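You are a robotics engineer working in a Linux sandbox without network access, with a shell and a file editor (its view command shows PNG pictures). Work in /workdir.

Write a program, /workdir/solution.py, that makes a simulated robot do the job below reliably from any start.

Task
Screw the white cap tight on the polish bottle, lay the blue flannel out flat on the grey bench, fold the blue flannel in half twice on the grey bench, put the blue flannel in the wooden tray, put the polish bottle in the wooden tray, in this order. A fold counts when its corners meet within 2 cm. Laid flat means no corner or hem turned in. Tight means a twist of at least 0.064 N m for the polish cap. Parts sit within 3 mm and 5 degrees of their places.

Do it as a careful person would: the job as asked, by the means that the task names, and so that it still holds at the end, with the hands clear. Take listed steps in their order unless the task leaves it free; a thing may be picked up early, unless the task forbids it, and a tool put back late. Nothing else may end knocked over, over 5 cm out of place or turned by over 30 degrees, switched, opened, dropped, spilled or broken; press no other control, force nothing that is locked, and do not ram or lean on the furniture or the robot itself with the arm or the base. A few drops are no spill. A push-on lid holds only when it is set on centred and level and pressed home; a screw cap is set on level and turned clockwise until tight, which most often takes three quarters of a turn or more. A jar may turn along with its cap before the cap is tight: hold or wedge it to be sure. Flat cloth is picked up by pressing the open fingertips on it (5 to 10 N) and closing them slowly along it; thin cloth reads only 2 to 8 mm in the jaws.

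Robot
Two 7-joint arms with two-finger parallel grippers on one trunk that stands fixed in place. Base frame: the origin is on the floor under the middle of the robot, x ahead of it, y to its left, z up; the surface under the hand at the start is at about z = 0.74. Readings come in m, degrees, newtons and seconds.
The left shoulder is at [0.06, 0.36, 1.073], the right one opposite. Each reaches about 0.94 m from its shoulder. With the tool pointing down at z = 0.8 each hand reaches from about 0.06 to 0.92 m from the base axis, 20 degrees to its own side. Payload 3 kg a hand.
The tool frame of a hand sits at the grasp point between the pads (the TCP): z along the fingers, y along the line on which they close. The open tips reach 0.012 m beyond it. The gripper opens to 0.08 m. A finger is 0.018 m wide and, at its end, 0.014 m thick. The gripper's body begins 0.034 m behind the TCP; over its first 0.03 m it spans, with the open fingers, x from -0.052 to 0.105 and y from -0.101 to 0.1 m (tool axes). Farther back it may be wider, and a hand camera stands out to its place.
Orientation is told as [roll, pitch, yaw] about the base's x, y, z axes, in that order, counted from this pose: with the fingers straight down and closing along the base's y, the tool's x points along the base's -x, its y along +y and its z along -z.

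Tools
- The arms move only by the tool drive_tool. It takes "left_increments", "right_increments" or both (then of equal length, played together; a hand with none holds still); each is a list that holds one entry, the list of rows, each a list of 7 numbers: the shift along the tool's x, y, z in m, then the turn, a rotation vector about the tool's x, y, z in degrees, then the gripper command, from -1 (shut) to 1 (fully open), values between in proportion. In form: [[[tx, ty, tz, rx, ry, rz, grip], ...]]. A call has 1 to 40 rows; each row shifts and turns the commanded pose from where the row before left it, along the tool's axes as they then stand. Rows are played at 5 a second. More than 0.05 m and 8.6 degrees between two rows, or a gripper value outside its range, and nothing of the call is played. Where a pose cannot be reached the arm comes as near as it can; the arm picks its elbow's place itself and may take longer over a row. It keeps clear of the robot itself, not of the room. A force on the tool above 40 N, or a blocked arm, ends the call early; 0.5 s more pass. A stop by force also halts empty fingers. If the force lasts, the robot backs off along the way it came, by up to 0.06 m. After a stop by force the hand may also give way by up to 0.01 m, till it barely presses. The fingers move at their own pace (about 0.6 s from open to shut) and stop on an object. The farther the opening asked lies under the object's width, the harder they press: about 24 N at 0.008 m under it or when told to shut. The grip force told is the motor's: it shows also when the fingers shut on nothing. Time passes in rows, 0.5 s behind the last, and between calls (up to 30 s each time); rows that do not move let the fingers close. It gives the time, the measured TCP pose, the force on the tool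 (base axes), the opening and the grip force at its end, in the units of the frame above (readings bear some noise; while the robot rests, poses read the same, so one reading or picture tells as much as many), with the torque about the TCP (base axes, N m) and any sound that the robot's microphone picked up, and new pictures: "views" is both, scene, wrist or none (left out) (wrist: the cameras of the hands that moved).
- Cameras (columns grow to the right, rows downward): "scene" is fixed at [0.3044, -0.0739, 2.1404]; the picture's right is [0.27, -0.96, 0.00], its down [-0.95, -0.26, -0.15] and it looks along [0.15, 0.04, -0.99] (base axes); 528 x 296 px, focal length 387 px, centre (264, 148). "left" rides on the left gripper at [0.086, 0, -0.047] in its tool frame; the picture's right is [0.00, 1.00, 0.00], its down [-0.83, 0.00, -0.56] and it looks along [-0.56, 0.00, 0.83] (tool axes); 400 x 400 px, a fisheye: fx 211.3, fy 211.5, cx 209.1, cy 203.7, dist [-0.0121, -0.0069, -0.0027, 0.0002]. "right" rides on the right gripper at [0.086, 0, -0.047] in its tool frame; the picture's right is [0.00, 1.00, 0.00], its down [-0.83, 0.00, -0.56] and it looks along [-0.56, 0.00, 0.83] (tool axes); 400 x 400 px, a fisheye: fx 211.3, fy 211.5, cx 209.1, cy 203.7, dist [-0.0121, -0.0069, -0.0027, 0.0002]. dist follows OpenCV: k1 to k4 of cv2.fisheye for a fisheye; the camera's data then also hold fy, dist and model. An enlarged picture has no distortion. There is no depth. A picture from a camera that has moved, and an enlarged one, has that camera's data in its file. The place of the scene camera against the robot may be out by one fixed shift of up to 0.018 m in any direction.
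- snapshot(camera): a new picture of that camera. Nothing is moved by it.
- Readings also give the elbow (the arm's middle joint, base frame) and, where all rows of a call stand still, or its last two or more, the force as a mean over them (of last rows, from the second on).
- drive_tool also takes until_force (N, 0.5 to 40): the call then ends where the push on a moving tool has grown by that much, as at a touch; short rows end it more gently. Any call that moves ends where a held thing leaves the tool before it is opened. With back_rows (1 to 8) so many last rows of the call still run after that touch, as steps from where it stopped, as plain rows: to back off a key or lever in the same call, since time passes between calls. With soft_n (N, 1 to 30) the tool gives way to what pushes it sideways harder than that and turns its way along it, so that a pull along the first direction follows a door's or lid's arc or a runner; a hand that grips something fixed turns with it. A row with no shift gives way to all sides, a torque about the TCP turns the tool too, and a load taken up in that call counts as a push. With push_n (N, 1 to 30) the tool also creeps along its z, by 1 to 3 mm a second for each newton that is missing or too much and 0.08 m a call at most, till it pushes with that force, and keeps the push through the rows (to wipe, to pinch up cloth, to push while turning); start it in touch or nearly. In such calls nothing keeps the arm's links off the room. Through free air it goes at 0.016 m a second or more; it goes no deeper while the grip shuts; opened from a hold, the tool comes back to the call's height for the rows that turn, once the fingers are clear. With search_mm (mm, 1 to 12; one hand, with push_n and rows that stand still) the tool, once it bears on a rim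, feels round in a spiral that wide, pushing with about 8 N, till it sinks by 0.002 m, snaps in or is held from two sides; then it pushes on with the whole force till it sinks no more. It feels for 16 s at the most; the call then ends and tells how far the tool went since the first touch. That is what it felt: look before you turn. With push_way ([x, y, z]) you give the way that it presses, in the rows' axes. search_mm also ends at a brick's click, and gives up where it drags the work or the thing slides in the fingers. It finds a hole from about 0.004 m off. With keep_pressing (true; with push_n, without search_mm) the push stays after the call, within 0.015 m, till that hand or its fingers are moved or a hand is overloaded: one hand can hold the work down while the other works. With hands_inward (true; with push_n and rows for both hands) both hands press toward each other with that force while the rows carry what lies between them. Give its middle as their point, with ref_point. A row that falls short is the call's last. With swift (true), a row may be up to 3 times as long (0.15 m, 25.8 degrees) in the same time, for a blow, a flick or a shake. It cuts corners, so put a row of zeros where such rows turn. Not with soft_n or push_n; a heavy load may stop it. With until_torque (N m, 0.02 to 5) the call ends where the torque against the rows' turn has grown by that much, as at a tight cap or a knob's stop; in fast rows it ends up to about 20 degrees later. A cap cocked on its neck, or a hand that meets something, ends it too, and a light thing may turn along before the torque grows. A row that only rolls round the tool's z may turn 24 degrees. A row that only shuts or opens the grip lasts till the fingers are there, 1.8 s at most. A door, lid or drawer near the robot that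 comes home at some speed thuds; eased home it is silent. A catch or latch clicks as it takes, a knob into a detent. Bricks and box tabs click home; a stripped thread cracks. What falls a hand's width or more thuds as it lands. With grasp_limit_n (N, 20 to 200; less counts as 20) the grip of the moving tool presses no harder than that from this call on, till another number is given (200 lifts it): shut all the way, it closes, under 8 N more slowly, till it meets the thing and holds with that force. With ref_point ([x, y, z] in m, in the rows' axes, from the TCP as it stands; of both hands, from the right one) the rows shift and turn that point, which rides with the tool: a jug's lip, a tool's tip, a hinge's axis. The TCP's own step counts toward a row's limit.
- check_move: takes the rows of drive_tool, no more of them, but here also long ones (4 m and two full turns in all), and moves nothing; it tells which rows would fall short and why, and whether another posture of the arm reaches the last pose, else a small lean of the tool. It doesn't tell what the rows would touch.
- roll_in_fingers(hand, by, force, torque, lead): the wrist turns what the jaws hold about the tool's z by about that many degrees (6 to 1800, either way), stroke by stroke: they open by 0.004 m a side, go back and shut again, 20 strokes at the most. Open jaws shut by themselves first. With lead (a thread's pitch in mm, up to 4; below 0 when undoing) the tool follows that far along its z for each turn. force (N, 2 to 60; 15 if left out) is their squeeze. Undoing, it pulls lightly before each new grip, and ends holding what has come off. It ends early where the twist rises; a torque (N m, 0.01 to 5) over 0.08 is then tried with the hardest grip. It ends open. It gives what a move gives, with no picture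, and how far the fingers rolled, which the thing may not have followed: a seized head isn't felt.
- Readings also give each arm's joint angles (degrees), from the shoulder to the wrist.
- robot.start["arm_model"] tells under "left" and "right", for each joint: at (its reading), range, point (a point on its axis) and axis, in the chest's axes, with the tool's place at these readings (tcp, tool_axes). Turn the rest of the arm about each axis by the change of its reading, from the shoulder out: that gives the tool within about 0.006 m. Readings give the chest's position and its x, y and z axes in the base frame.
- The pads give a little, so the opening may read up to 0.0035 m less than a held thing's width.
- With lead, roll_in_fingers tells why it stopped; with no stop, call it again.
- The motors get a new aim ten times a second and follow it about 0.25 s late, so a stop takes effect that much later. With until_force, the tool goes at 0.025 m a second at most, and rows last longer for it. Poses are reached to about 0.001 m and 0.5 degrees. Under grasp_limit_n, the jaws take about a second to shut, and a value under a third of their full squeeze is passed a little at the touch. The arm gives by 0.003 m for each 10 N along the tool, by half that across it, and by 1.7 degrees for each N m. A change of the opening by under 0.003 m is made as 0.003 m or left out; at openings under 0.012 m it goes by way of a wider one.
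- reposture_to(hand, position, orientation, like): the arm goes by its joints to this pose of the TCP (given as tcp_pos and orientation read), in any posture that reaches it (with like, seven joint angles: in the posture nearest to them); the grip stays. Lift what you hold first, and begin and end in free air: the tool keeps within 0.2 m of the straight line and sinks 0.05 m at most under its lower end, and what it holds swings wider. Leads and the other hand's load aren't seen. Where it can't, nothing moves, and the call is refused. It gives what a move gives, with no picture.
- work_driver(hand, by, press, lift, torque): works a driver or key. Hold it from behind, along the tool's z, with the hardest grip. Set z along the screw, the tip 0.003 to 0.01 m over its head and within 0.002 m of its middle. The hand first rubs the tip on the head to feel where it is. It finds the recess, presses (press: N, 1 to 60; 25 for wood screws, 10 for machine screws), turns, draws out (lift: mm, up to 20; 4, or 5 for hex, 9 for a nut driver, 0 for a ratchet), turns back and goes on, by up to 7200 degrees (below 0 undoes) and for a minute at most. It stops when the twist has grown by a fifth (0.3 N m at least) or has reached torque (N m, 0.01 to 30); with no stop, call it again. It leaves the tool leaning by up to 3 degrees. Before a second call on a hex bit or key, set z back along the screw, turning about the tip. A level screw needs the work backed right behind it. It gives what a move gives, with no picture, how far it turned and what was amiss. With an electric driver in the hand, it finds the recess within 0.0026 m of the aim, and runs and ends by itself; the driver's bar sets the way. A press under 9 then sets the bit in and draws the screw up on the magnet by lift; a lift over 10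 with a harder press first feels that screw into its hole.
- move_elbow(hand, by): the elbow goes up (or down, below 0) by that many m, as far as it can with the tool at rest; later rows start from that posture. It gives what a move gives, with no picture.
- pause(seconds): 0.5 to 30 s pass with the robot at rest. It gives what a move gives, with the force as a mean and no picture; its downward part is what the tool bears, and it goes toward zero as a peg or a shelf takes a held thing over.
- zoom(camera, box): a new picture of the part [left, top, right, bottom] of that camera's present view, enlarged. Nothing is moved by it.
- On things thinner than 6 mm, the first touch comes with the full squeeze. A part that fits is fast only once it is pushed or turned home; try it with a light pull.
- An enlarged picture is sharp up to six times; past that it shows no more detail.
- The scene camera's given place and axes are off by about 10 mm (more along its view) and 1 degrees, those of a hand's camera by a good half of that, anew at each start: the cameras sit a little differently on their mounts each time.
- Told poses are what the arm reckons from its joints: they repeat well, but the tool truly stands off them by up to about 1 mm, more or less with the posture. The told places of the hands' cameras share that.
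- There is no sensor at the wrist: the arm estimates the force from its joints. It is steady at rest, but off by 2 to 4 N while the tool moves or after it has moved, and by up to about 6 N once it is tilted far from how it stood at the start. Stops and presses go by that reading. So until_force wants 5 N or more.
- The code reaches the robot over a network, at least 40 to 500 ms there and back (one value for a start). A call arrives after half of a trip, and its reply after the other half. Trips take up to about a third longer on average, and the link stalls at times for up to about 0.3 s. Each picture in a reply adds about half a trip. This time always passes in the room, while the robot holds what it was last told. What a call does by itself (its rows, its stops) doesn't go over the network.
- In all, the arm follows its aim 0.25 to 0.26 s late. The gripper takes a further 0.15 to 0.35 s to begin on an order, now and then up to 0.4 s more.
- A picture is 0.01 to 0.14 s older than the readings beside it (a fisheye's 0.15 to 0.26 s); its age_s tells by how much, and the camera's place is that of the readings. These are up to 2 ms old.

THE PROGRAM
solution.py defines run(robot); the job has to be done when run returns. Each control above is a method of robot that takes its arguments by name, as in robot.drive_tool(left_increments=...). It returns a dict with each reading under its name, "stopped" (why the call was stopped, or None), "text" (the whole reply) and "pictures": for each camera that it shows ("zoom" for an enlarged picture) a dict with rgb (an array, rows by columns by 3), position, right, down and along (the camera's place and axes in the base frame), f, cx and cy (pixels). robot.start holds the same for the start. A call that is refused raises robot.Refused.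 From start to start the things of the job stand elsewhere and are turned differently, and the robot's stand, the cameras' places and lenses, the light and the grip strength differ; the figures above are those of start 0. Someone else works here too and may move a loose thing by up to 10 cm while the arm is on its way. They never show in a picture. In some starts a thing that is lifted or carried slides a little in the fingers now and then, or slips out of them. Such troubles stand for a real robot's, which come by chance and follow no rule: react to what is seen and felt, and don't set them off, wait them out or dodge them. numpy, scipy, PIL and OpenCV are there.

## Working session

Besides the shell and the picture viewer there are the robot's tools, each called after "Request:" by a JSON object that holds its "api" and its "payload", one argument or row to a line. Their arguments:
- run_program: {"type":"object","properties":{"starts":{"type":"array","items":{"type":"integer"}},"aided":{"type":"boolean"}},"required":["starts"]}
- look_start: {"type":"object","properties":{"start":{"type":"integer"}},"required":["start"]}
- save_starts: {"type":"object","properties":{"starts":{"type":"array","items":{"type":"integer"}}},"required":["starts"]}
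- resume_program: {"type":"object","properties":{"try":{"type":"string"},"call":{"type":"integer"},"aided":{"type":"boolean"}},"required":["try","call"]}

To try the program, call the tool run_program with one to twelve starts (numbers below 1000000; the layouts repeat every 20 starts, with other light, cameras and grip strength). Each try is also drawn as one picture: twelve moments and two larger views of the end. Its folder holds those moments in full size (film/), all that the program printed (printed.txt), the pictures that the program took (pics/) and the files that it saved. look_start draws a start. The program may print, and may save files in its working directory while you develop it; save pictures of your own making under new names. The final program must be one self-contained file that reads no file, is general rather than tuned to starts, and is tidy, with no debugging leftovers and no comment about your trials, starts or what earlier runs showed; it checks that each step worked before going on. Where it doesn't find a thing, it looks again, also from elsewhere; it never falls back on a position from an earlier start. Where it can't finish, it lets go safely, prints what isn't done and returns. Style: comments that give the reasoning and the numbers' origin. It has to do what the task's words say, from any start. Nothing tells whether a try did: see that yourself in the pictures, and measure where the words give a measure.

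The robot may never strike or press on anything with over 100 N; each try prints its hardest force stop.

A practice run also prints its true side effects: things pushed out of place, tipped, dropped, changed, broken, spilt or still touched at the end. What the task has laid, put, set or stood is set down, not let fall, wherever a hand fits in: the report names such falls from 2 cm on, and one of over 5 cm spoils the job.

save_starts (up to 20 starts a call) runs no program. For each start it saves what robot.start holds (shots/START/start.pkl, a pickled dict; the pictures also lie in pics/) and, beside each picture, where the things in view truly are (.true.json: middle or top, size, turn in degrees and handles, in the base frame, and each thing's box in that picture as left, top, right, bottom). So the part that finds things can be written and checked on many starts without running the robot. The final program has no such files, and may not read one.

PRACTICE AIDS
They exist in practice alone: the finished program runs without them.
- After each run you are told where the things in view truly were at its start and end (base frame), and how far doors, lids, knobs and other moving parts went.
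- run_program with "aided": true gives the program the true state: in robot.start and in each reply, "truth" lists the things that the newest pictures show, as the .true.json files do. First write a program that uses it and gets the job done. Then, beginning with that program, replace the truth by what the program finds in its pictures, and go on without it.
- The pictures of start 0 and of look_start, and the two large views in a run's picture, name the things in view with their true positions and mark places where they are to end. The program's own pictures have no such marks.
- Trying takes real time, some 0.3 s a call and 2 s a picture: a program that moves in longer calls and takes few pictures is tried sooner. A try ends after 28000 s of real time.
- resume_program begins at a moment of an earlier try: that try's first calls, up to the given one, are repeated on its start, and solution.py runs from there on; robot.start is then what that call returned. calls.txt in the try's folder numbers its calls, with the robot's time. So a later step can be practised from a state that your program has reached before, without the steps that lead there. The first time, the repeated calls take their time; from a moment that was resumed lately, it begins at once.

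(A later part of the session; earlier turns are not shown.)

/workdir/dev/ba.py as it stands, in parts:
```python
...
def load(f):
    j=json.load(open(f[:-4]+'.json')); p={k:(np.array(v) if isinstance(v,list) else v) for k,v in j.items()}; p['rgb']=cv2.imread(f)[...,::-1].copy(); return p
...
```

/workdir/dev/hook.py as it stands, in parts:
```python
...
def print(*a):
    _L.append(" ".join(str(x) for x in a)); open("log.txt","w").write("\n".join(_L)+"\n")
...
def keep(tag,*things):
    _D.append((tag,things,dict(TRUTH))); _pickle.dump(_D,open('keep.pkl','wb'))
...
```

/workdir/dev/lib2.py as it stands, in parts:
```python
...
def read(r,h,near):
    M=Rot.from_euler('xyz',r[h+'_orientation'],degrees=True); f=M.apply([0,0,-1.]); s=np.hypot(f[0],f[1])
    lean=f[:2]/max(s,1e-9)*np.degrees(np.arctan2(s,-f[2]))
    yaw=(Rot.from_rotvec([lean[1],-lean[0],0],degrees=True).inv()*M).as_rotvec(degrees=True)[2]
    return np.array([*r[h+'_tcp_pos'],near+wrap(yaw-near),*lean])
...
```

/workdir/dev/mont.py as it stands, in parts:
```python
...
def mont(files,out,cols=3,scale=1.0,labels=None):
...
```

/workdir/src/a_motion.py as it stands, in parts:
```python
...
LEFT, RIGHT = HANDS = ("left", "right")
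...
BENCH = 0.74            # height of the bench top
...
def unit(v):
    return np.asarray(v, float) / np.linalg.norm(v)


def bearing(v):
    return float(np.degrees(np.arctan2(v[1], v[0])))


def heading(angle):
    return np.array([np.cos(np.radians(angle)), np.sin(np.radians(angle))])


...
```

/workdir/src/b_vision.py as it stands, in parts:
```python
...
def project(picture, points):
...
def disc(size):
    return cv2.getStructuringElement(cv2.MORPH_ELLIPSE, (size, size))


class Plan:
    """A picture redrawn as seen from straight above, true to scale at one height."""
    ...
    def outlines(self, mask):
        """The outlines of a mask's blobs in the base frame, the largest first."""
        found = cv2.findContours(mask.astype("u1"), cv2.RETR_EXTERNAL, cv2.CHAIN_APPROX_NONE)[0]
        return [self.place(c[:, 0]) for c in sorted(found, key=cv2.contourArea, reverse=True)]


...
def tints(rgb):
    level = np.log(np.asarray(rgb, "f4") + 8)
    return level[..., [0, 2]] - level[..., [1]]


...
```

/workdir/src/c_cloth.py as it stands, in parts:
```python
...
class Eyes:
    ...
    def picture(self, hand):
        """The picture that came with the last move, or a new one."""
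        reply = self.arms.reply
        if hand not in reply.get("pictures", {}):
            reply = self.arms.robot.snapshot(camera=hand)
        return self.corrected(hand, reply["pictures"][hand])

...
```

```bash
cd /workdir; python3 - <<'E'
import re,pickle,glob,numpy as np
for s in (0,3,4,12,16,17):
    L=open('runs/030_start%d/log.txt'%s).read().split('\n'); K=pickle.load(open('runs/030_start%d/keep.pkl'%s,'rb'))
    T=[k[2] for k in K if k[0]=='neck'][0]
    R=[(float(l.split('rel')[1]),float(l.split(']')[3].split()[0])) for l in L if l.startswith('S cap')]
    r0=(T['polish cap']['yaw']-T['polish bottle']['yaw'])%360
    rel=[r0]+[r for r,_ in R]; d=[(a-b+40)%360-40 for a,b in zip(rel,rel[1:])]
    print(s,'steps',d,'cum',np.cumsum(d).tolist(), [l[l.find('it '):][:150] for l in L if 'search' in l or 'felt' in l or 'touch' in l][:1])
E
sed -n 19,22p runs/030_start12/log.txt | cut -c1-330; grep -n "" runs/030_start12/calls.txt | sed -n 21,24p | cut -c1-300
```

```text
0 steps [9.0, 289.0, 241.0, 2.0, 0.0] cum [9.0, 298.0, 539.0, 541.0, 541.0] [']']
3 steps [2.0, 284.0, 243.0, 4.0, 7.0, 0.0, 0.0] cum [2.0, 286.0, 529.0, 533.0, 540.0, 540.0, 540.0] [']']
4 steps [1.0, 281.0, 257.0, 2.0, 0.0, -1.0, 0.0] cum [1.0, 282.0, 539.0, 541.0, 541.0, 540.0, 540.0] ['it sank and bears again, or is held from two sides; the commanded pose is now th the left tool went since the first touch: [-0.0008, 0.0002, -0.0083]']
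12 steps [24.0, 288.0, 219.0, 2.0, 8.0, 0.0, 0.0] cum [24.0, 312.0, 531.0, 533.0, 541.0, 541.0, 541.0] [']']
16 steps [15.0, 286.0, 239.0, 1.0, -1.0, 1.0, 0.0] cum [15.0, 301.0, 540.0, 541.0, 540.0, 541.0, 541.0] [']']
17 steps [22.0, 286.0, 233.0, -1.0, 0.0, 0.0, 0.0] cum [22.0, 308.0, 541.0, 540.0, 540.0, 540.0, 540.0] [']']
19 run:698 t40+1.6(3) r[0.529, -0.102, 0.89][0, 0, 101] w24.1 F[-2, 0, -1]  
20 run:700 t42+1.9(4) r[0.529, -0.102, 0.89][0, 0, -123] w24.1 F[0, 0, -1]  
21 run:701 t44+1.8(5) r[0.5, 0.05, 0.889][0, 0, -122] w24.1 F[-2, 0, -1]  
22 run:703 t45+1.4(3) r[0.501, 0.05, 0.863][0, 0, -122] w24.1 F[-1, 0, -1]  
21:21 43.9 s drive_tool
22:22 45.3 s drive_tool
23:23 63.1 s drive_tool
24:24 63.2 s snapshot
```

```bash
cd /workdir; python3 - <<'E'
import pickle,glob,numpy as np,sys,cv2
sys.path.insert(0,'dev'); from mont import mont
for s in (2,6,11,19):
    K=pickle.load(open('runs/030_start%d/keep.pkl'%s,'rb')); print(s,[(k[0],k[2]['polish cap']['centre'][:2]) for k in K][:5])
ims=[];L=[]
for s,sel in [(8,['over','cap']),(17,['over','cap']),(4,['cap','neck','capped']),(12,['cap','neck','capped'])]:
    K=pickle.load(open('runs/030_start%d/keep.pkl'%s,'rb'))
    for k in K:
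        if k[0] in sel:
            ps=list(k[1][0].values()) if k[0]=='over' else [k[1][0]]
            for p in ps: ims.append(p['rgb'][:,:,::-1]); L.append('%d %s'%(s,k[0]))
mont(ims,'dev/m.png',4,0.85,L)
E
```

```text
2 [('over', [0.501, 0.063]), ('tray', [0.501, 0.063]), ('cap', [0.501, 0.063]), ('cap', [0.555, 0.047]), ('neck', [0.555, 0.047])]
6 [('over', [0.295, 0.136]), ('tray', [0.295, 0.136]), ('cap', [0.295, 0.136]), ('cap', [0.284, 0.194]), ('neck', [0.284, 0.194])]
11 [('over', [0.501, 0.181]), ('tray', [0.501, 0.181]), ('cap', [0.501, 0.181]), ('cap', [0.437, 0.119]), ('neck', [0.437, 0.119])]
19 [('over', [0.428, 0.15]), ('tray', [0.428, 0.15]), ('cap', [0.428, 0.15]), ('cap', [0.428, 0.15])]
```

View /workdir/dev/m.png

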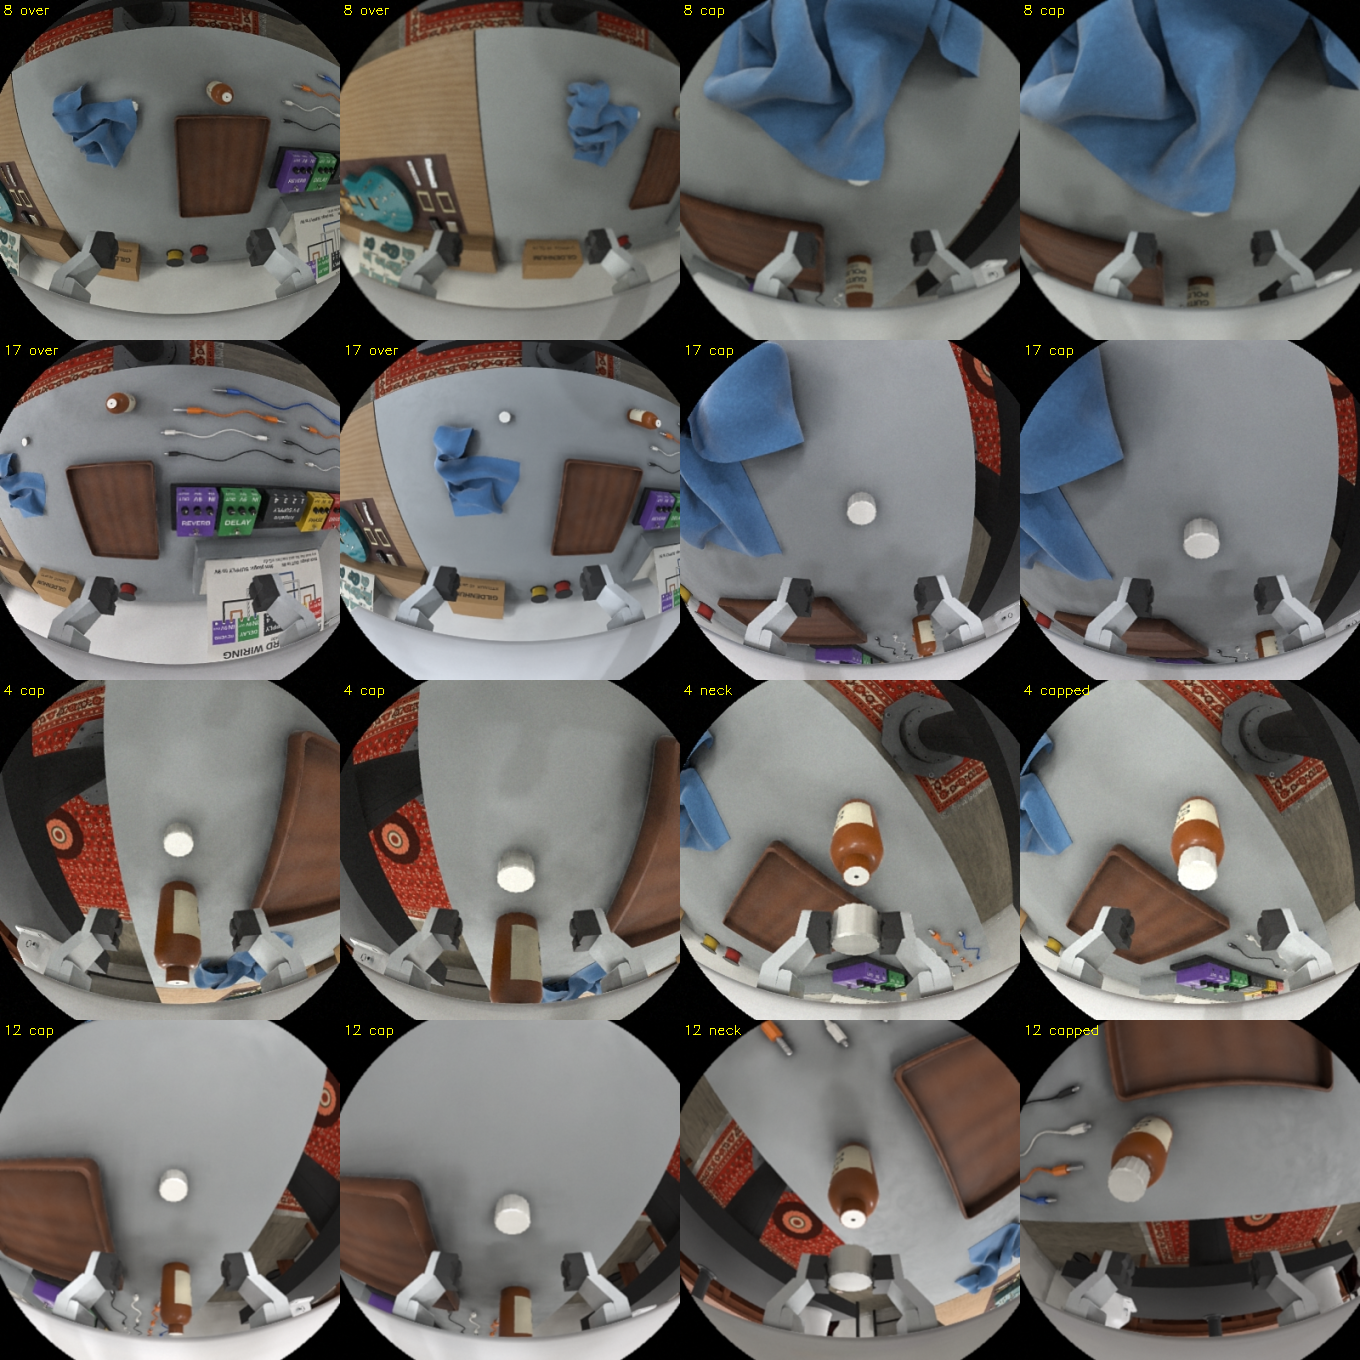

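```bash
cd /workdir; tail -7 runs/030_start19/log.txt | cut -c1-250; grep -n "left the tool" runs/02[2-9]*/log.txt | cut -c1-140
```

```text
12 run:694 t25+2.4(4) r[0.428, 0.15, 0.8][0, 0, -64] w60.1 F[1, 0, 1]  
13 run:696 t27+1.2(1) r[0.428, 0.15, 0.8][0, 0, -64] w46.0 F[1, -1, 1]  
14 run:697 t29+2.4(2) r[0.428, 0.15, 0.754][0, 0, -63] w46.0 F[0, 1, 0]  
15 run:698 t31+1.7(2) r[0.428, 0.15, 0.754][0, 0, -63] w24.2 F[0, 0, 0]  
16 run:698 t32+1.6(3) r[0.428, 0.15, 0.89][0, 0, -63] w24.2 F[0, -1, 0]  
17 run:700 t34+1.9(3) r[0.427, 0.15, 0.889][0, 0, 69] w0.0 F[1, -1, 2] stopped in row 7 (right hand): the held thing left the tool; the commanded pose is now the measured one heard: thud
FAILED stopped in row 7 (right hand): the held thing left the tool; the commanded pose is now the measured one
runs/025_start74/log.txt:146:125 pinch2:669 t404+3.7(23) l[0.529, -0.128, 0.754][1, 0, -104] w6.6 F[0, -2, -2] stopped in row 8 (left hand):
runs/029_start74/log.txt:81:65 sscoop:711 t174+1.2(5) l[0.646, -0.144, 0.778][0, 0, -94] w0.0 F[1, 0, -1] stopped in row 2 (left hand): the 
runs/029_start74/log.txt:82:FAILED stopped in row 2 (left hand): the held thing left the tool; the commanded pose is now the measured one
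```

```bash
cd /workdir; cat > dev/src.py <<'E'
import glob
for f in sorted(glob.glob('/workdir/src/*.py')): exec(open(f).read())
def keep(*a): pass
import pickle,sys; sys.path.insert(0,'/workdir/dev'); from mont import mont
def load(pat,tag):
    for f in sorted(glob.glob('/workdir/runs/'+pat+'/keep.pkl'),key=lambda f:int(f.split('start')[-1].split('/')[0])):
        for k in pickle.load(open(f,'rb')):
            if k[0]==tag: yield int(f.split('start')[-1].split('/')[0]),k[1],k[2]
def top(plan): return np.ascontiguousarray(np.clip(plan.rgb,0,255).astype('u1')[:,:,::-1].transpose(1,0,2)[::-1,::-1])
E
python3 - <<'E'
exec(open('dev/src.py').read())
ims=[];L=[]
for tag,name,z in (('cap','polish cap',0.757),('neck','polish bottle',0.844),('capped','polish bottle',0.848)):
    for s,th,T in list(load('030*',tag))[::2 if tag=='cap' else 1][:11]:
        p=Plan([th[0]],T[name]['centre'],0.03,z=z,grain=0.0005); im=top(p); cv2.circle(im,(60,60),25,(0,0,255),1); ims.append(im); L.append('%d'%s)
    while len(ims)%11: ims.append(ims[-1]*0);L.append('')
for name,z in (('polish cap',0.757),('polish bottle',0.844)):
  for h in HANDS:
    for s,th,T in list(load('030*','over'))[:11]:
        p=Plan([th[0][h]],T[name]['centre'] if name in T else (0,0),0.06,z=z,grain=0.001); ims.append(top(p)); L.append('%d'%s)
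mont(ims,'dev/m.png',11,1,L)
for s,th,T in list(load('030*','over'))[:12]:
    pic=th[0][LEFT]; out=[]
    b=np.array(T['polish bottle']['centre']); t=np.array(T['care tray']['top']); c=np.array(T['polish cap']['centre'])
    d=unit(pic['position'][:2]-b[:2])
    for P in ([*(b[:2]+d*0.019),0.818],t,c+[0,0,0.009],[*(t[:2]-[0,0.15]),0.74],[t[0],T['grey bench']['top'][1]-0.76,0.74]):
        x,y=np.clip(project(pic,P).round().astype(int),1,398); v=pic['rgb'][y-1:y+2,x-1:x+2].reshape(-1,3).mean(0); out.append('%s %s'%(v.round().astype(int).tolist(),np.round(tints(v)-th[1][LEFT],2).astype(float).round(2).tolist()))
    print(s,' | '.join(out))
E
```

```text
0 [81, 46, 26] [0.51, -0.45] | [90, 61, 46] [0.37, -0.23] | [216, 216, 205] [0.02, -0.03] | [122, 125, 122] [-0.0, -0.0] | [163, 140, 110] [0.17, -0.2]
2 [118, 70, 41] [0.52, -0.44] | [116, 78, 58] [0.4, -0.25] | [248, 250, 240] [0.03, -0.03] | [161, 167, 167] [-0.0, 0.01] | [210, 184, 153] [0.16, -0.16]
3 [98, 50, 20] [0.6, -0.71] | [94, 61, 44] [0.38, -0.27] | [224, 221, 213] [0.02, -0.02] | [127, 127, 126] [0.0, 0.0] | [170, 143, 117] [0.17, -0.18]
4 [101, 56, 30] [0.54, -0.5] | [103, 70, 53] [0.37, -0.23] | [234, 234, 229] [0.02, -0.0] | [145, 148, 144] [-0.0, -0.01] | [162, 145, 123] [0.12, -0.13]
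6 [95, 52, 28] [0.5, -0.43] | [124, 82, 62] [0.33, -0.19] | [246, 228, 204] [0.02, -0.04] | [168, 159, 148] [0.0, 0.0] | [201, 192, 179] [-0.01, 0.0]
8 [90, 50, 26] [0.55, -0.52] | [71, 48, 34] [0.38, -0.28] | [107, 125, 139] [-0.11, 0.12] | [98, 101, 98] [0.01, -0.01] | [149, 129, 104] [0.17, -0.18]
11 [95, 55, 30] [0.53, -0.5] | [93, 64, 47] [0.38, -0.25] | [206, 208, 196] [0.03, -0.04] | [133, 139, 136] [0.0, 0.0] | [177, 155, 127] [0.17, -0.17]
12 [94, 54, 29] [0.51, -0.49] | [97, 66, 49] [0.37, -0.23] | [227, 226, 215] [0.02, -0.01] | [135, 134, 128] [0.02, -0.01] | [185, 160, 133] [0.15, -0.15]
15 [91, 55, 32] [0.5, -0.49] | [86, 62, 49] [0.35, -0.24] | [189, 195, 192] [0.03, -0.05] | [113, 118, 123] [0.02, 0.01] | [166, 148, 124] [0.16, -0.2]
16 [99, 56, 30] [0.54, -0.55] | [100, 69, 55] [0.37, -0.22] | [247, 248, 244] [0.03, -0.03] | [134, 138, 140] [0.0, -0.0] | [176, 179, 178] [0.01, -0.02]
17 [88, 53, 35] [0.48, -0.37] | [93, 64, 51] [0.35, -0.22] | [240, 238, 235] [0.02, -0.03] | [139, 141, 144] [0.0, -0.0] | [184, 187, 191] [-0.0, -0.01]
19 [92, 51, 26] [0.53, -0.51] | [102, 69, 53] [0.35, -0.21] | [222, 214, 201] [0.03, -0.04] | [138, 138, 135] [-0.0, 0.0] | [176, 145, 113] [0.18, -0.21]
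```

View /workdir/dev/m.png

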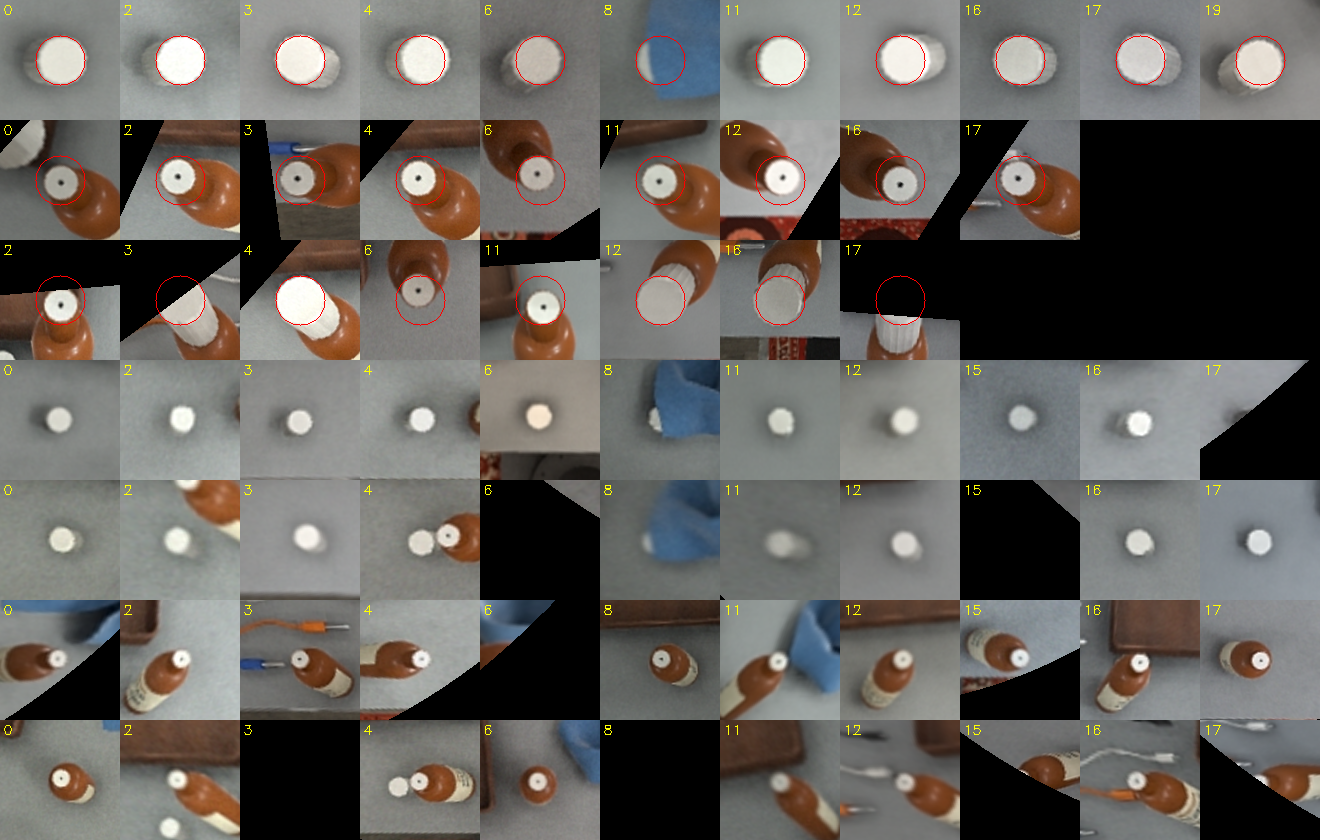

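```bash
cd /workdir; cat >> src/b_vision.py <<'E'


# ---------------------------------------------------------------- the hard things in pictures

TRAY = np.array([0.32, 0.235])      # outside; its rim is 0.025 high and 0.005 thick
RIM, FLOOR = BENCH + 0.025, BENCH + 0.005
CAP_RADIUS, CAP_HEIGHT = 0.0125, 0.017
NECK = BENCH + 0.1025               # the white insert in the bottle's mouth, 0.0165 across
CAPPED = BENCH + 0.108              # the top of the cap once it is screwed down
BOTTLE_RADIUS = 0.021


def grey_mask(plan, white):
    """The bare bench: no tint, and neither much darker nor much lighter than most of it."""
    level = cv2.GaussianBlur(plan.rgb.mean(2), (0, 0), 0.8)
    plain = plan.seen & (np.abs(plan.tint(white)).max(2) < 0.07)
    usual = np.percentile(level[plain], 60) if plain.any() else 1
    return plain & (level > 0.55 * usual) & (level < 1.35 * usual)


def front_edge(picture, white):
    """The x of the bench's front edge, where the largest grey patch ends toward the robot."""
    plan = Plan([picture], (0.42, picture["position"][1]), (0.27, 0.2), z=BENCH, grain=0.002)
    grey = cv2.morphologyEx(grey_mask(plan, white).astype("u1"), cv2.MORPH_OPEN, disc(9))
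    _, labels, stats, _ = cv2.connectedComponentsWithStats(grey)
    bench = labels == 1 + np.argmax(stats[1:, cv2.CC_STAT_AREA])
    return plan.origin[0] + plan.grain * np.median(bench.argmax(1)[bench.any(1)])


class Tray:
    """`along` points down its length, away from the robot, and `across` to its left."""

    def __init__(self, middle, yaw):
        self.middle, self.along, self.across = np.array(middle), heading(yaw), heading(yaw + 90)
        self.right = self.at(0, -TRAY[1] / 2)[1] - TRAY[0] / 2 * abs(self.along[1])

    def at(self, along, across):
        return self.middle + along * self.along + across * self.across

    def local(self, points):
        return (np.asarray(points) - self.middle) @ np.c_[self.along, self.across]

    def outside(self, points):
        return (np.abs(self.local(points)) - TRAY / 2).max(-1)


def find_tray(picture, white):
    """Fits the tray's outline to a dark brown patch: red 0.37 over green, where the light
    wood of the next bench has 0.17. The flannel may lie in it."""
    plan = Plan([picture], (0.7, picture["position"][1]), (0.38, 0.5), z=RIM, grain=0.002)
    tint = plan.tint(white)
    brown = plan.seen & (tint[..., 0] > 0.24) & (tint[..., 1] < -0.1)
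    inner = cv2.erode(plan.seen.astype("u1"), disc(7))
    for outline in plan.outlines(cv2.morphologyEx(brown.astype("u1"), cv2.MORPH_CLOSE, disc(3)))[:3]:
        column, row = ((outline - plan.origin) / plan.grain).astype(int).T
        edge = outline[inner[row, column] > 0]
        middle, _, yaw = cv2.minAreaRect(outline.astype("f4"))
        if len(edge) < 150:
            continue
        fit = least_squares(lambda p: Tray(p[:2], p[2]).outside(edge) + 0.001, [*middle, (yaw + 45) % 90 - 45],
                            loss="cauchy", f_scale=0.004, x_scale=[0.01, 0.01, 3])
        tray = Tray(fit.x[:2], fit.x[2])
        on_rim = tray.local(edge[np.abs(fit.fun) < 0.008])
        if len(on_rim) > 0.5 * len(edge) and np.all(np.ptp(on_rim, axis=0) > (0.1, 0.21)):
            return tray
    return None


def white_discs(plan, white, radius):
    """Middles of white discs of this radius, the clearest first. A third of the rim may be
    faint, since a cap's white wall adjoins its top on the camera's side."""
    level = cv2.GaussianBlur(np.log(np.maximum(plan.rgb[..., 2], 0) + 8), (0, 0), 0.7)

    def ring(image, size):
        return np.array([cv2.warpAffine(image, np.c_[np.eye(2), -heading(a) * size / plan.grain],
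                                        image.shape[::-1]) for a in range(0, 360, 15)])

    score = np.sort(ring(level, radius - 0.003) - ring(level, radius + 0.003), 0)[8]
    plain = (plan.seen & (np.abs(plan.tint(white)).max(2) < 0.12)).astype("f4")
    score *= (ring(plain, radius / 2).mean(0) > 0.8) & (ring(plan.seen.astype("f4"), radius + 0.004).min(0) > 0.9)
    sharp = np.tanh((ring(level, radius - 0.001) - ring(level, radius + 0.001)) / 0.2).mean(0)
    near = int(0.003 / plan.grain)
    peaks = np.argwhere((score > 0.1) & (score == cv2.dilate(score, disc(6 * near + 1))))
    found = []
    for row, column in sorted(peaks, key=lambda p: -score[tuple(p)]):
        part = np.s_[row - near:row + near + 1, column - near:column + near + 1]
        weight = np.maximum(sharp[part] - 0.85 * sharp[part].max(), 1e-6)
        found.append(np.average(plan.xy[part].reshape(-1, 2), 0, weight.ravel()))
    return found


def colours_at(picture, white, points):
    pixel = project(picture, points).astype("f4")[None]
    return tints(cv2.remap(picture["rgb"], pixel[..., 0], pixel[..., 1], cv2.INTER_LINEAR)[0]) - white


def circle(xy, radius, z):
    return np.array([[*(xy[:2] + radius * heading(a)), z] for a in range(0, 360, 15)])


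def find_bottle(picture, white, middle, half, capped):
    """The bottle is a white top over an amber shoulder, 1.0 redder than blue; the tray has 0.6."""
    z, radius = (CAPPED, CAP_RADIUS) if capped else (NECK, 0.0082)
    for xy in white_discs(Plan([picture], middle, half, z, 0.0005 if half < 0.08 else 0.001), white, radius):
        tint = colours_at(picture, white, circle(xy, 0.017, BENCH + 0.075))
        if np.mean((tint[:, 0] - tint[:, 1] > 0.72) & (tint[:, 1] < -0.25)) > 0.5:
            return xy
    return None


def find_cap(picture, white, middle, half):
    """The cap is a white disc with plain bench or tray all round it."""
    plan = Plan([picture], middle, half, BENCH + CAP_HEIGHT, 0.0005 if half < 0.08 else 0.001)
    for xy in white_discs(plan, white, CAP_RADIUS):
        rim = colours_at(picture, white, circle(xy, 0.017, plan.z))
        round_it = colours_at(picture, white, circle(xy, 0.03, BENCH))
        print('cap?', np.round(xy, 3), np.mean(np.abs(rim).max(1) < 0.12), np.mean(np.abs(round_it).max(1) < 0.12))  # DEV
        if np.mean(np.abs(rim).max(1) < 0.12) > 0.8 and np.mean(np.abs(round_it).max(1) < 0.12) > 0.5:
            return xy
    return None
E
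python3 - <<'E'
exec(open('dev/src.py').read()); import time,builtins
pr=builtins.print
def print(*a): pass
def e(v,t): return '   -   ' if v is None else '%+d,%+d'%tuple(np.round(1000*(v-np.array(t[:2]))))
def tr(t,T): return '-' if t is None else e(t.middle,T['care tray']['top'])+' %+.1f'%(bearing(t.along)-T['care tray']['yaw']-90)
for s,(P,W),T in load('030*','over'):
    o=[]; t0=time.time()
    for h in HANDS:
        m=(0.45,P[h]['position'][1])
        o.append('F%+d T%s B%s C%s'%(1000*(front_edge(P[h],W[h])-T['grey bench']['top'][0]+.435),tr(find_tray(P[h],W[h]),T),e(find_bottle(P[h],W[h],m,0.3,False),T['polish bottle']['centre']),e(find_cap(P[h],W[h],m,0.3),T['polish cap']['centre'])))
    pr(s,' | '.join(o),'%.1f'%(time.time()-t0))
pr([(s,tr(find_tray(*th),T)) for s,th,T in load('030*','tray')])
def e(v,t): return '-' if v is None else '%+.1f,%+.1f'%tuple(1000*(v-np.array(t[:2])))
pr([(s,e(find_cap(th[0],th[1],th[2][:2],0.07),T['polish cap']['centre'])) for s,th,T in load('030*','cap')])
pr([(s,e(find_bottle(th[0],th[1],th[2][:2],0.05,False),T['polish bottle']['centre'])) for s,th,T in load('030*','neck')])
pr([(s,[e(find_bottle(th[0][h],th[1][h],(0.45,th[0][h]['position'][1]),0.3,True),T['polish bottle']['centre']) for h in HANDS]) for s,th,T in load('030*','over2')])
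E
```

```text
0 F-6 T-5,+4 -0.2 B   -    C+0,+1 | F-4 T-1,-5 +0.2 B+2,-1 C+0,-2 1.6
2 F-4 T-7,-1 -0.5 B+2,-2 C+1,-2 | F-7 T-8,-4 -0.7 B+1,+4 C-238,-212 1.5
3 F-10 T-10,-1 -0.3 B+1,+1 C-2,+0 | F-8 T-4,-20 -0.8 B   -    C+3,-7 1.4
4 F-6 T-3,+0 +0.2 B+1,-1 C+0,-2 | F-10 T-9,-5 +0.0 B-2,+1 C-3,-1 1.6
6 F-2 T-2,+4 -0.9 B   -    C+4,+1 | F-7 T-5,+1 -0.3 B-2,+2 C-58,-325 1.5
8 F-2 T-1,-2 +0.5 B+1,-1 C   -    | F-5 T- B   -    C-200,-241 1.5
11 F-10 T-9,-3 -0.4 B-1,+0 C-1,-1 | F-12 T-14,-8 -0.7 B-1,+0 C-241,-349 1.6
12 F-8 T-7,-4 -0.3 B+1,-3 C-1,-4 | F-12 T-14,-11 -0.7 B   -    C-4,-4 1.6
15 F-4 T-2,-2 +0.5 B+2,+0 C+2,-2 | F-2 T-3,-8 +1.8 B   -    C-134,-436 1.6
16 F-14 T-11,+6 +0.8 B-2,-1 C-204,+255 | F-12 T-8,+0 -0.6 B-1,+4 C-2,+1 1.6
17 F-5 T-4,+0 -0.4 B-1,-1 C+203,+688 | F-5 T-11,-2 -0.2 B   -    C-2,+1 1.6
19 F-4 T+2,+3 +0.5 B   -    C+3,+0 | F-9 T-5,-6 -0.4 B-1,+0 C-188,-340 1.6
[(0, '+0,+0 +0.1'), (2, '+1,+0 -0.9'), (3, '-2,+0 -0.2'), (4, '+0,-1 +0.1'), (6, '-4,+4 -0.1'), (8, '+2,-1 +0.3'), (11, '+1,+0 -0.1'), (12, '-1,-2 -0.5'), (15, '+3,-2 +0.3'), (16, '-3,+2 -0.7'), (17, '+0,-1 -0.6'), (19, '+3,+1 +0.2')]
[(0, '-0.3,-0.8'), (0, '-0.5,-0.0'), (2, '-0.1,-0.5'), (2, '-'), (3, '+0.4,-0.1'), (3, '-0.5,-3.1'), (4, '+0.3,-2.4'), (4, '+0.3,-3.1'), (6, '-0.3,+1.9'), (6, '-'), (8, '-'), (8, '-'), (11, '-1.0,-1.4'), (11, '-'), (12, '+0.4,-2.8'), (12, '-0.4,-2.9'), (16, '-0.1,+0.8'), (16, '-0.2,+1.3'), (17, '+0.9,-0.9'), (17, '-0.4,-4.8'), (19, '-2.2,+0.8'), (19, '-')]
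[(0, '-0.6,+0.3'), (2, '+2.2,+2.2'), (3, '+0.5,+2.2'), (4, '+1.6,+1.7'), (6, '+2.9,+1.1'), (11, '-0.1,+1.3'), (12, '+0.7,-1.1'), (16, '-2.8,-0.3'), (17, '+1.4,+2.1')]
[(2, ['-', '+0.4,-2.0']), (3, ['-4.3,-10.3', '-']), (4, ['+0.1,-2.2', '-']), (6, ['-', '-']), (11, ['-1.4,+6.3', '-3.9,-2.6']), (12, ['+1.0,-3.1', '-']), (16, ['-2.3,-0.4', '-']), (17, ['-', '-4.3,-13.5'])]
```

```bash
cd /workdir; python3 - <<'E'
p='src/b_vision.py'; s=open(p).read()
old=s[s.index('def white_discs('):s.index('def colours_at(')]
new='''def white_discs(picture, white, middle, half, z, radius):
    """Middles of white discs of this radius at this height, the clearest first. A third of
    the rim may be faint, since a cap's white wall adjoins its top on the camera's side."""
    plan = Plan([picture], middle, half, z, 0.0005 if half < 0.08 else 0.001)
    level = cv2.GaussianBlur(np.log(np.maximum(plan.rgb[..., 2], 0) + 8), (0, 0), 0.7)
    ways = heading(np.arange(0, 360, 15)).T

    def ring(image, size):
        return np.array([cv2.warpAffine(image, np.c_[np.eye(2), -way * size / plan.grain], image.shape[::-1])
                         for way in ways])

    score = np.sort(ring(level, radius - 0.003) - ring(level, radius + 0.003), 0)[8]
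    plain = (plan.seen & (np.abs(plan.tint(white)).max(2) < 0.12)).astype("f4")
    score *= (ring(plain, radius / 2).mean(0) > 0.8) & (ring(plan.seen.astype("f4"), radius + 0.004).min(0) > 0.9)
    steps = ring(level, radius - 0.001) - ring(level, radius + 0.001)
    near = int(0.007 / plan.grain)
    peaks = np.argwhere((score > 0.1) & (score == cv2.dilate(score, disc(3 * near | 1))))
    found = []
    for row, column in sorted(peaks, key=lambda p: -score[tuple(p)]):
        part = np.s_[row - near:row + near + 1, column - near:column + near + 1]
        free = ways @ unit(plan.xy[row, column] - picture["position"][:2]) > -0.3
        fit = np.tanh(steps[free][(np.s_[:], *part)] / 0.3).mean(0)
        weight = np.maximum(fit - 0.85 * fit.max(), 1e-6)
        found.append(np.average(plan.xy[part].reshape(-1, 2), 0, weight.ravel()))
    return found


'''
s=s.replace(old,new)
s=s.replace("white_discs(Plan([picture], middle, half, z, 0.0005 if half < 0.08 else 0.001), white, radius)","white_discs(picture, white, middle, half, z, radius)")
s=s.replace("NECK = BENCH + 0.1025  ","NECK = BENCH + 0.1055  ")
old=s[s.index('def find_cap('):]
new='''def find_caps(picture, white, middle, half):
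    """White discs with plain bench round them."""
    for xy in white_discs(picture, white, middle, half, BENCH + CAP_HEIGHT, CAP_RADIUS):
        plain = [np.mean(np.abs(colours_at(picture, white, circle(xy, radius, z))).max(1) < 0.12)
                 for radius, z in ((0.017, BENCH + CAP_HEIGHT), (0.03, BENCH))]
        if plain[0] > 0.8 and plain[1] > 0.5:
            yield xy
'''
s=s.replace(old,new)
open(p,'w').write(s)
E
python3 - <<'E'
exec(open('dev/src.py').read())
def e(v,t): return '-' if v is None else '%+.1f,%+.1f'%tuple(1000*(v-np.array(t[:2])))
for s,(P,W),T in load('030*','over'):
    f=T['grey bench']['top'][0]-.435; o=[]
    for h in HANDS:
        m=(0.45,P[h]['position'][1])
        for c in find_caps(P[h],W[h],m,0.3):
            px=project(P[h],np.vstack([circle(c,0.006,.757),circle(c,0.03,.74)])).round().astype(int).clip(0,399); v=P[h]['rgb'][px[:,1],px[:,0]].mean(1)
            o.append('%s %s x%+.2f in%.2f out%.2f'%(h[0],e(c,T['polish cap']['centre']),c[0]-f,v[:24].mean()/np.median(P[h]['rgb'][100:250,150:250]),v[:24].mean()/np.median(v[24:])))
    print(s,' | '.join(o))
print([(s,e(next(find_caps(th[0],th[1],th[2][:2],0.07),None),T['polish cap']['centre'])) for s,th,T in load('030*','cap')])
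print([(s,e(find_bottle(th[0],th[1],th[2][:2],0.05,False),T['polish bottle']['centre'])) for s,th,T in load('030*','neck')])
E
```

```text
0 l +0.2,+1.1 x+0.08 in2.40 out1.67 | l -130.7,+104.5 x-0.05 in0.43 out1.16 | l -152.5,+72.8 x-0.07 in0.60 out1.36 | r +0.4,-2.2 x+0.08 in1.63 out1.66 | r -146.1,-169.3 x-0.06 in0.44 out1.22 | r -131.4,-147.2 x-0.05 in0.32 out1.04 | r -129.7,-130.9 x-0.05 in0.30 out1.04
2 l +1.4,-2.3 x+0.14 in1.81 out1.71 | l -235.3,+27.6 x-0.09 in0.39 out1.10 | l -238.4,+45.8 x-0.10 in0.36 out1.08 | l -237.1,+20.9 x-0.10 in0.40 out1.05 | l -259.3,-6.0 x-0.12 in0.52 out1.33 | l -258.6,+69.6 x-0.12 in0.35 out1.02 | r -238.3,-210.8 x-0.10 in0.28 out1.05 | r -246.0,-239.3 x-0.11 in0.33 out1.05 | r -239.5,-224.5 x-0.10 in0.29 out0.97 | r -238.5,-205.7 x-0.10 in0.28 out1.07
3 l -2.4,+0.8 x+0.05 in2.48 out1.62 | l -203.4,+134.4 x-0.15 in0.43 out1.09 | l -202.2,+111.3 x-0.15 in0.53 out1.07 | l -173.2,+147.4 x-0.12 in0.54 out1.24 | l -208.6,+148.7 x-0.16 in0.37 out0.90 | r +2.9,-7.3 x+0.05 in1.53 out1.62 | r -196.1,-121.7 x-0.15 in0.30 out1.17 | r -209.8,-153.4 x-0.16 in0.35 out1.09 | r -166.0,-123.9 x-0.12 in0.35 out1.13
4 l +0.4,-2.0 x+0.06 in2.15 out1.66 | l -102.6,+121.6 x-0.05 in0.42 out1.13 | l -123.3,+73.1 x-0.07 in0.60 out1.37 | l -116.6,+144.9 x-0.06 in0.38 out0.97 | r -2.7,-1.3 x+0.05 in1.61 out1.75 | r -107.6,-134.2 x-0.05 in0.30 out1.08 | r -132.0,-178.2 x-0.07 in0.41 out1.05 | r -116.1,-118.0 x-0.06 in0.25 out0.96
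6 l +3.7,+0.9 x+0.04 in1.95 out1.64 | l +284.1,+280.5 x+0.32 in0.88 out2.54 | l -46.6,-73.8 x-0.01 in0.58 out0.92 | l +257.1,+259.1 x+0.29 in0.42 out0.96 | l +259.8,+280.6 x+0.29 in0.45 out0.91 | r -62.9,-326.1 x-0.03 in0.46 out0.95
8 r -205.9,-242.2 x-0.03 in0.30 out0.79
11 l -0.9,-0.9 x+0.09 in1.75 out1.62 | l -242.6,-103.6 x-0.15 in0.41 out1.02 | l -239.4,-85.8 x-0.15 in0.36 out1.08 | l +51.0,+97.6 x+0.14 in1.32 out1.28 | r -243.5,-346.5 x-0.15 in0.29 out1.10 | r -241.9,-322.3 x-0.15 in0.25 out0.98 | r -253.7,-361.8 x-0.16 in0.32 out1.04
12 l -0.9,-5.0 x+0.12 in2.04 out1.57 | l -258.7,+197.4 x-0.14 in0.41 out1.16 | l +176.5,+542.5 x+0.30 in0.32 out1.03 | l +25.4,+487.4 x+0.14 in1.32 out1.24 | l -268.5,+226.5 x-0.15 in0.36 out1.03 | r -4.2,-4.5 x+0.11 in1.43 out1.59 | r -299.2,-92.4 x-0.18 in0.41 out1.15 | r -270.0,-51.3 x-0.15 in0.28 out1.20 | r -239.6,-49.9 x-0.12 in0.35 out1.07
15 l +1.9,-1.6 x+0.12 in3.14 out1.65 | l -138.5,-114.9 x-0.02 in0.67 out0.73 | r -139.4,-437.0 x-0.03 in0.29 out0.80
16 l -204.6,+257.1 x-0.15 in0.40 out1.08 | l -206.2,+266.7 x-0.15 in0.39 out1.11 | l +275.5,+530.4 x+0.33 in0.89 out2.81 | l -176.2,+280.5 x-0.12 in0.46 out1.21 | l -224.8,+219.6 x-0.17 in0.55 out1.15 | l -215.3,+284.5 x-0.16 in0.35 out1.09 | l +238.4,+504.9 x+0.29 in0.32 out1.00 | r -2.3,+1.2 x+0.05 in1.57 out1.66 | r -208.6,-14.3 x-0.16 in0.40 out1.33 | r -201.4,-0.3 x-0.15 in0.34 out1.05 | r -199.5,+16.5 x-0.15 in0.30 out1.01 | r -168.9,+11.2 x-0.12 in0.41 out1.21
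17 l +201.5,+692.5 x+0.32 in1.08 out2.81 | l -137.4,+331.7 x-0.02 in0.69 out0.94 | l +175.9,+692.6 x+0.29 in0.53 out0.98 | l +172.9,+670.7 x+0.29 in0.46 out0.82 | r -2.2,+0.9 x+0.11 in1.65 out1.60 | r -133.7,+95.8 x-0.02 in0.45 out0.98
19 l +3.6,+0.4 x+0.07 in2.11 out1.70 | l -166.2,-56.3 x-0.10 in0.41 out1.05 | l -177.5,-30.4 x-0.11 in0.39 out1.09 | l -167.2,-71.8 x-0.10 in0.43 out0.95 | l -137.0,-66.7 x-0.07 in0.58 out1.20 | l -176.3,-86.7 x-0.11 in0.50 out0.97 | l +79.5,+32.2 x+0.15 in1.52 out1.32 | r -187.5,-340.0 x-0.12 in0.42 out1.07 | r -174.6,-297.6 x-0.11 in0.30 out1.10
[(0, '-0.4,-0.5'), (0, '-0.5,+0.5'), (2, '-0.2,-0.1'), (2, '-'), (3, '+0.3,-0.6'), (3, '-0.3,-1.5'), (4, '+0.3,-2.1'), (4, '+0.3,-2.8'), (6, '-0.5,+2.1'), (6, '-'), (8, '-'), (8, '-'), (11, '-1.0,-1.0'), (11, '-'), (12, '+0.5,-3.1'), (12, '-0.3,-3.3'), (16, '-0.0,+0.5'), (16, '-0.3,+1.1'), (17, '+0.8,-1.2'), (17, '+0.4,-1.2'), (19, '-2.5,+1.3'), (19, '-')]
[(0, '-2.1,-1.5'), (2, '+1.2,-0.2'), (3, '+1.0,-0.4'), (4, '+0.1,-0.2'), (6, '+4.4,+2.3'), (11, '-1.2,-0.9'), (12, '+2.1,-0.1'), (16, '-1.5,+0.9'), (17, '-0.2,-0.5')]
```

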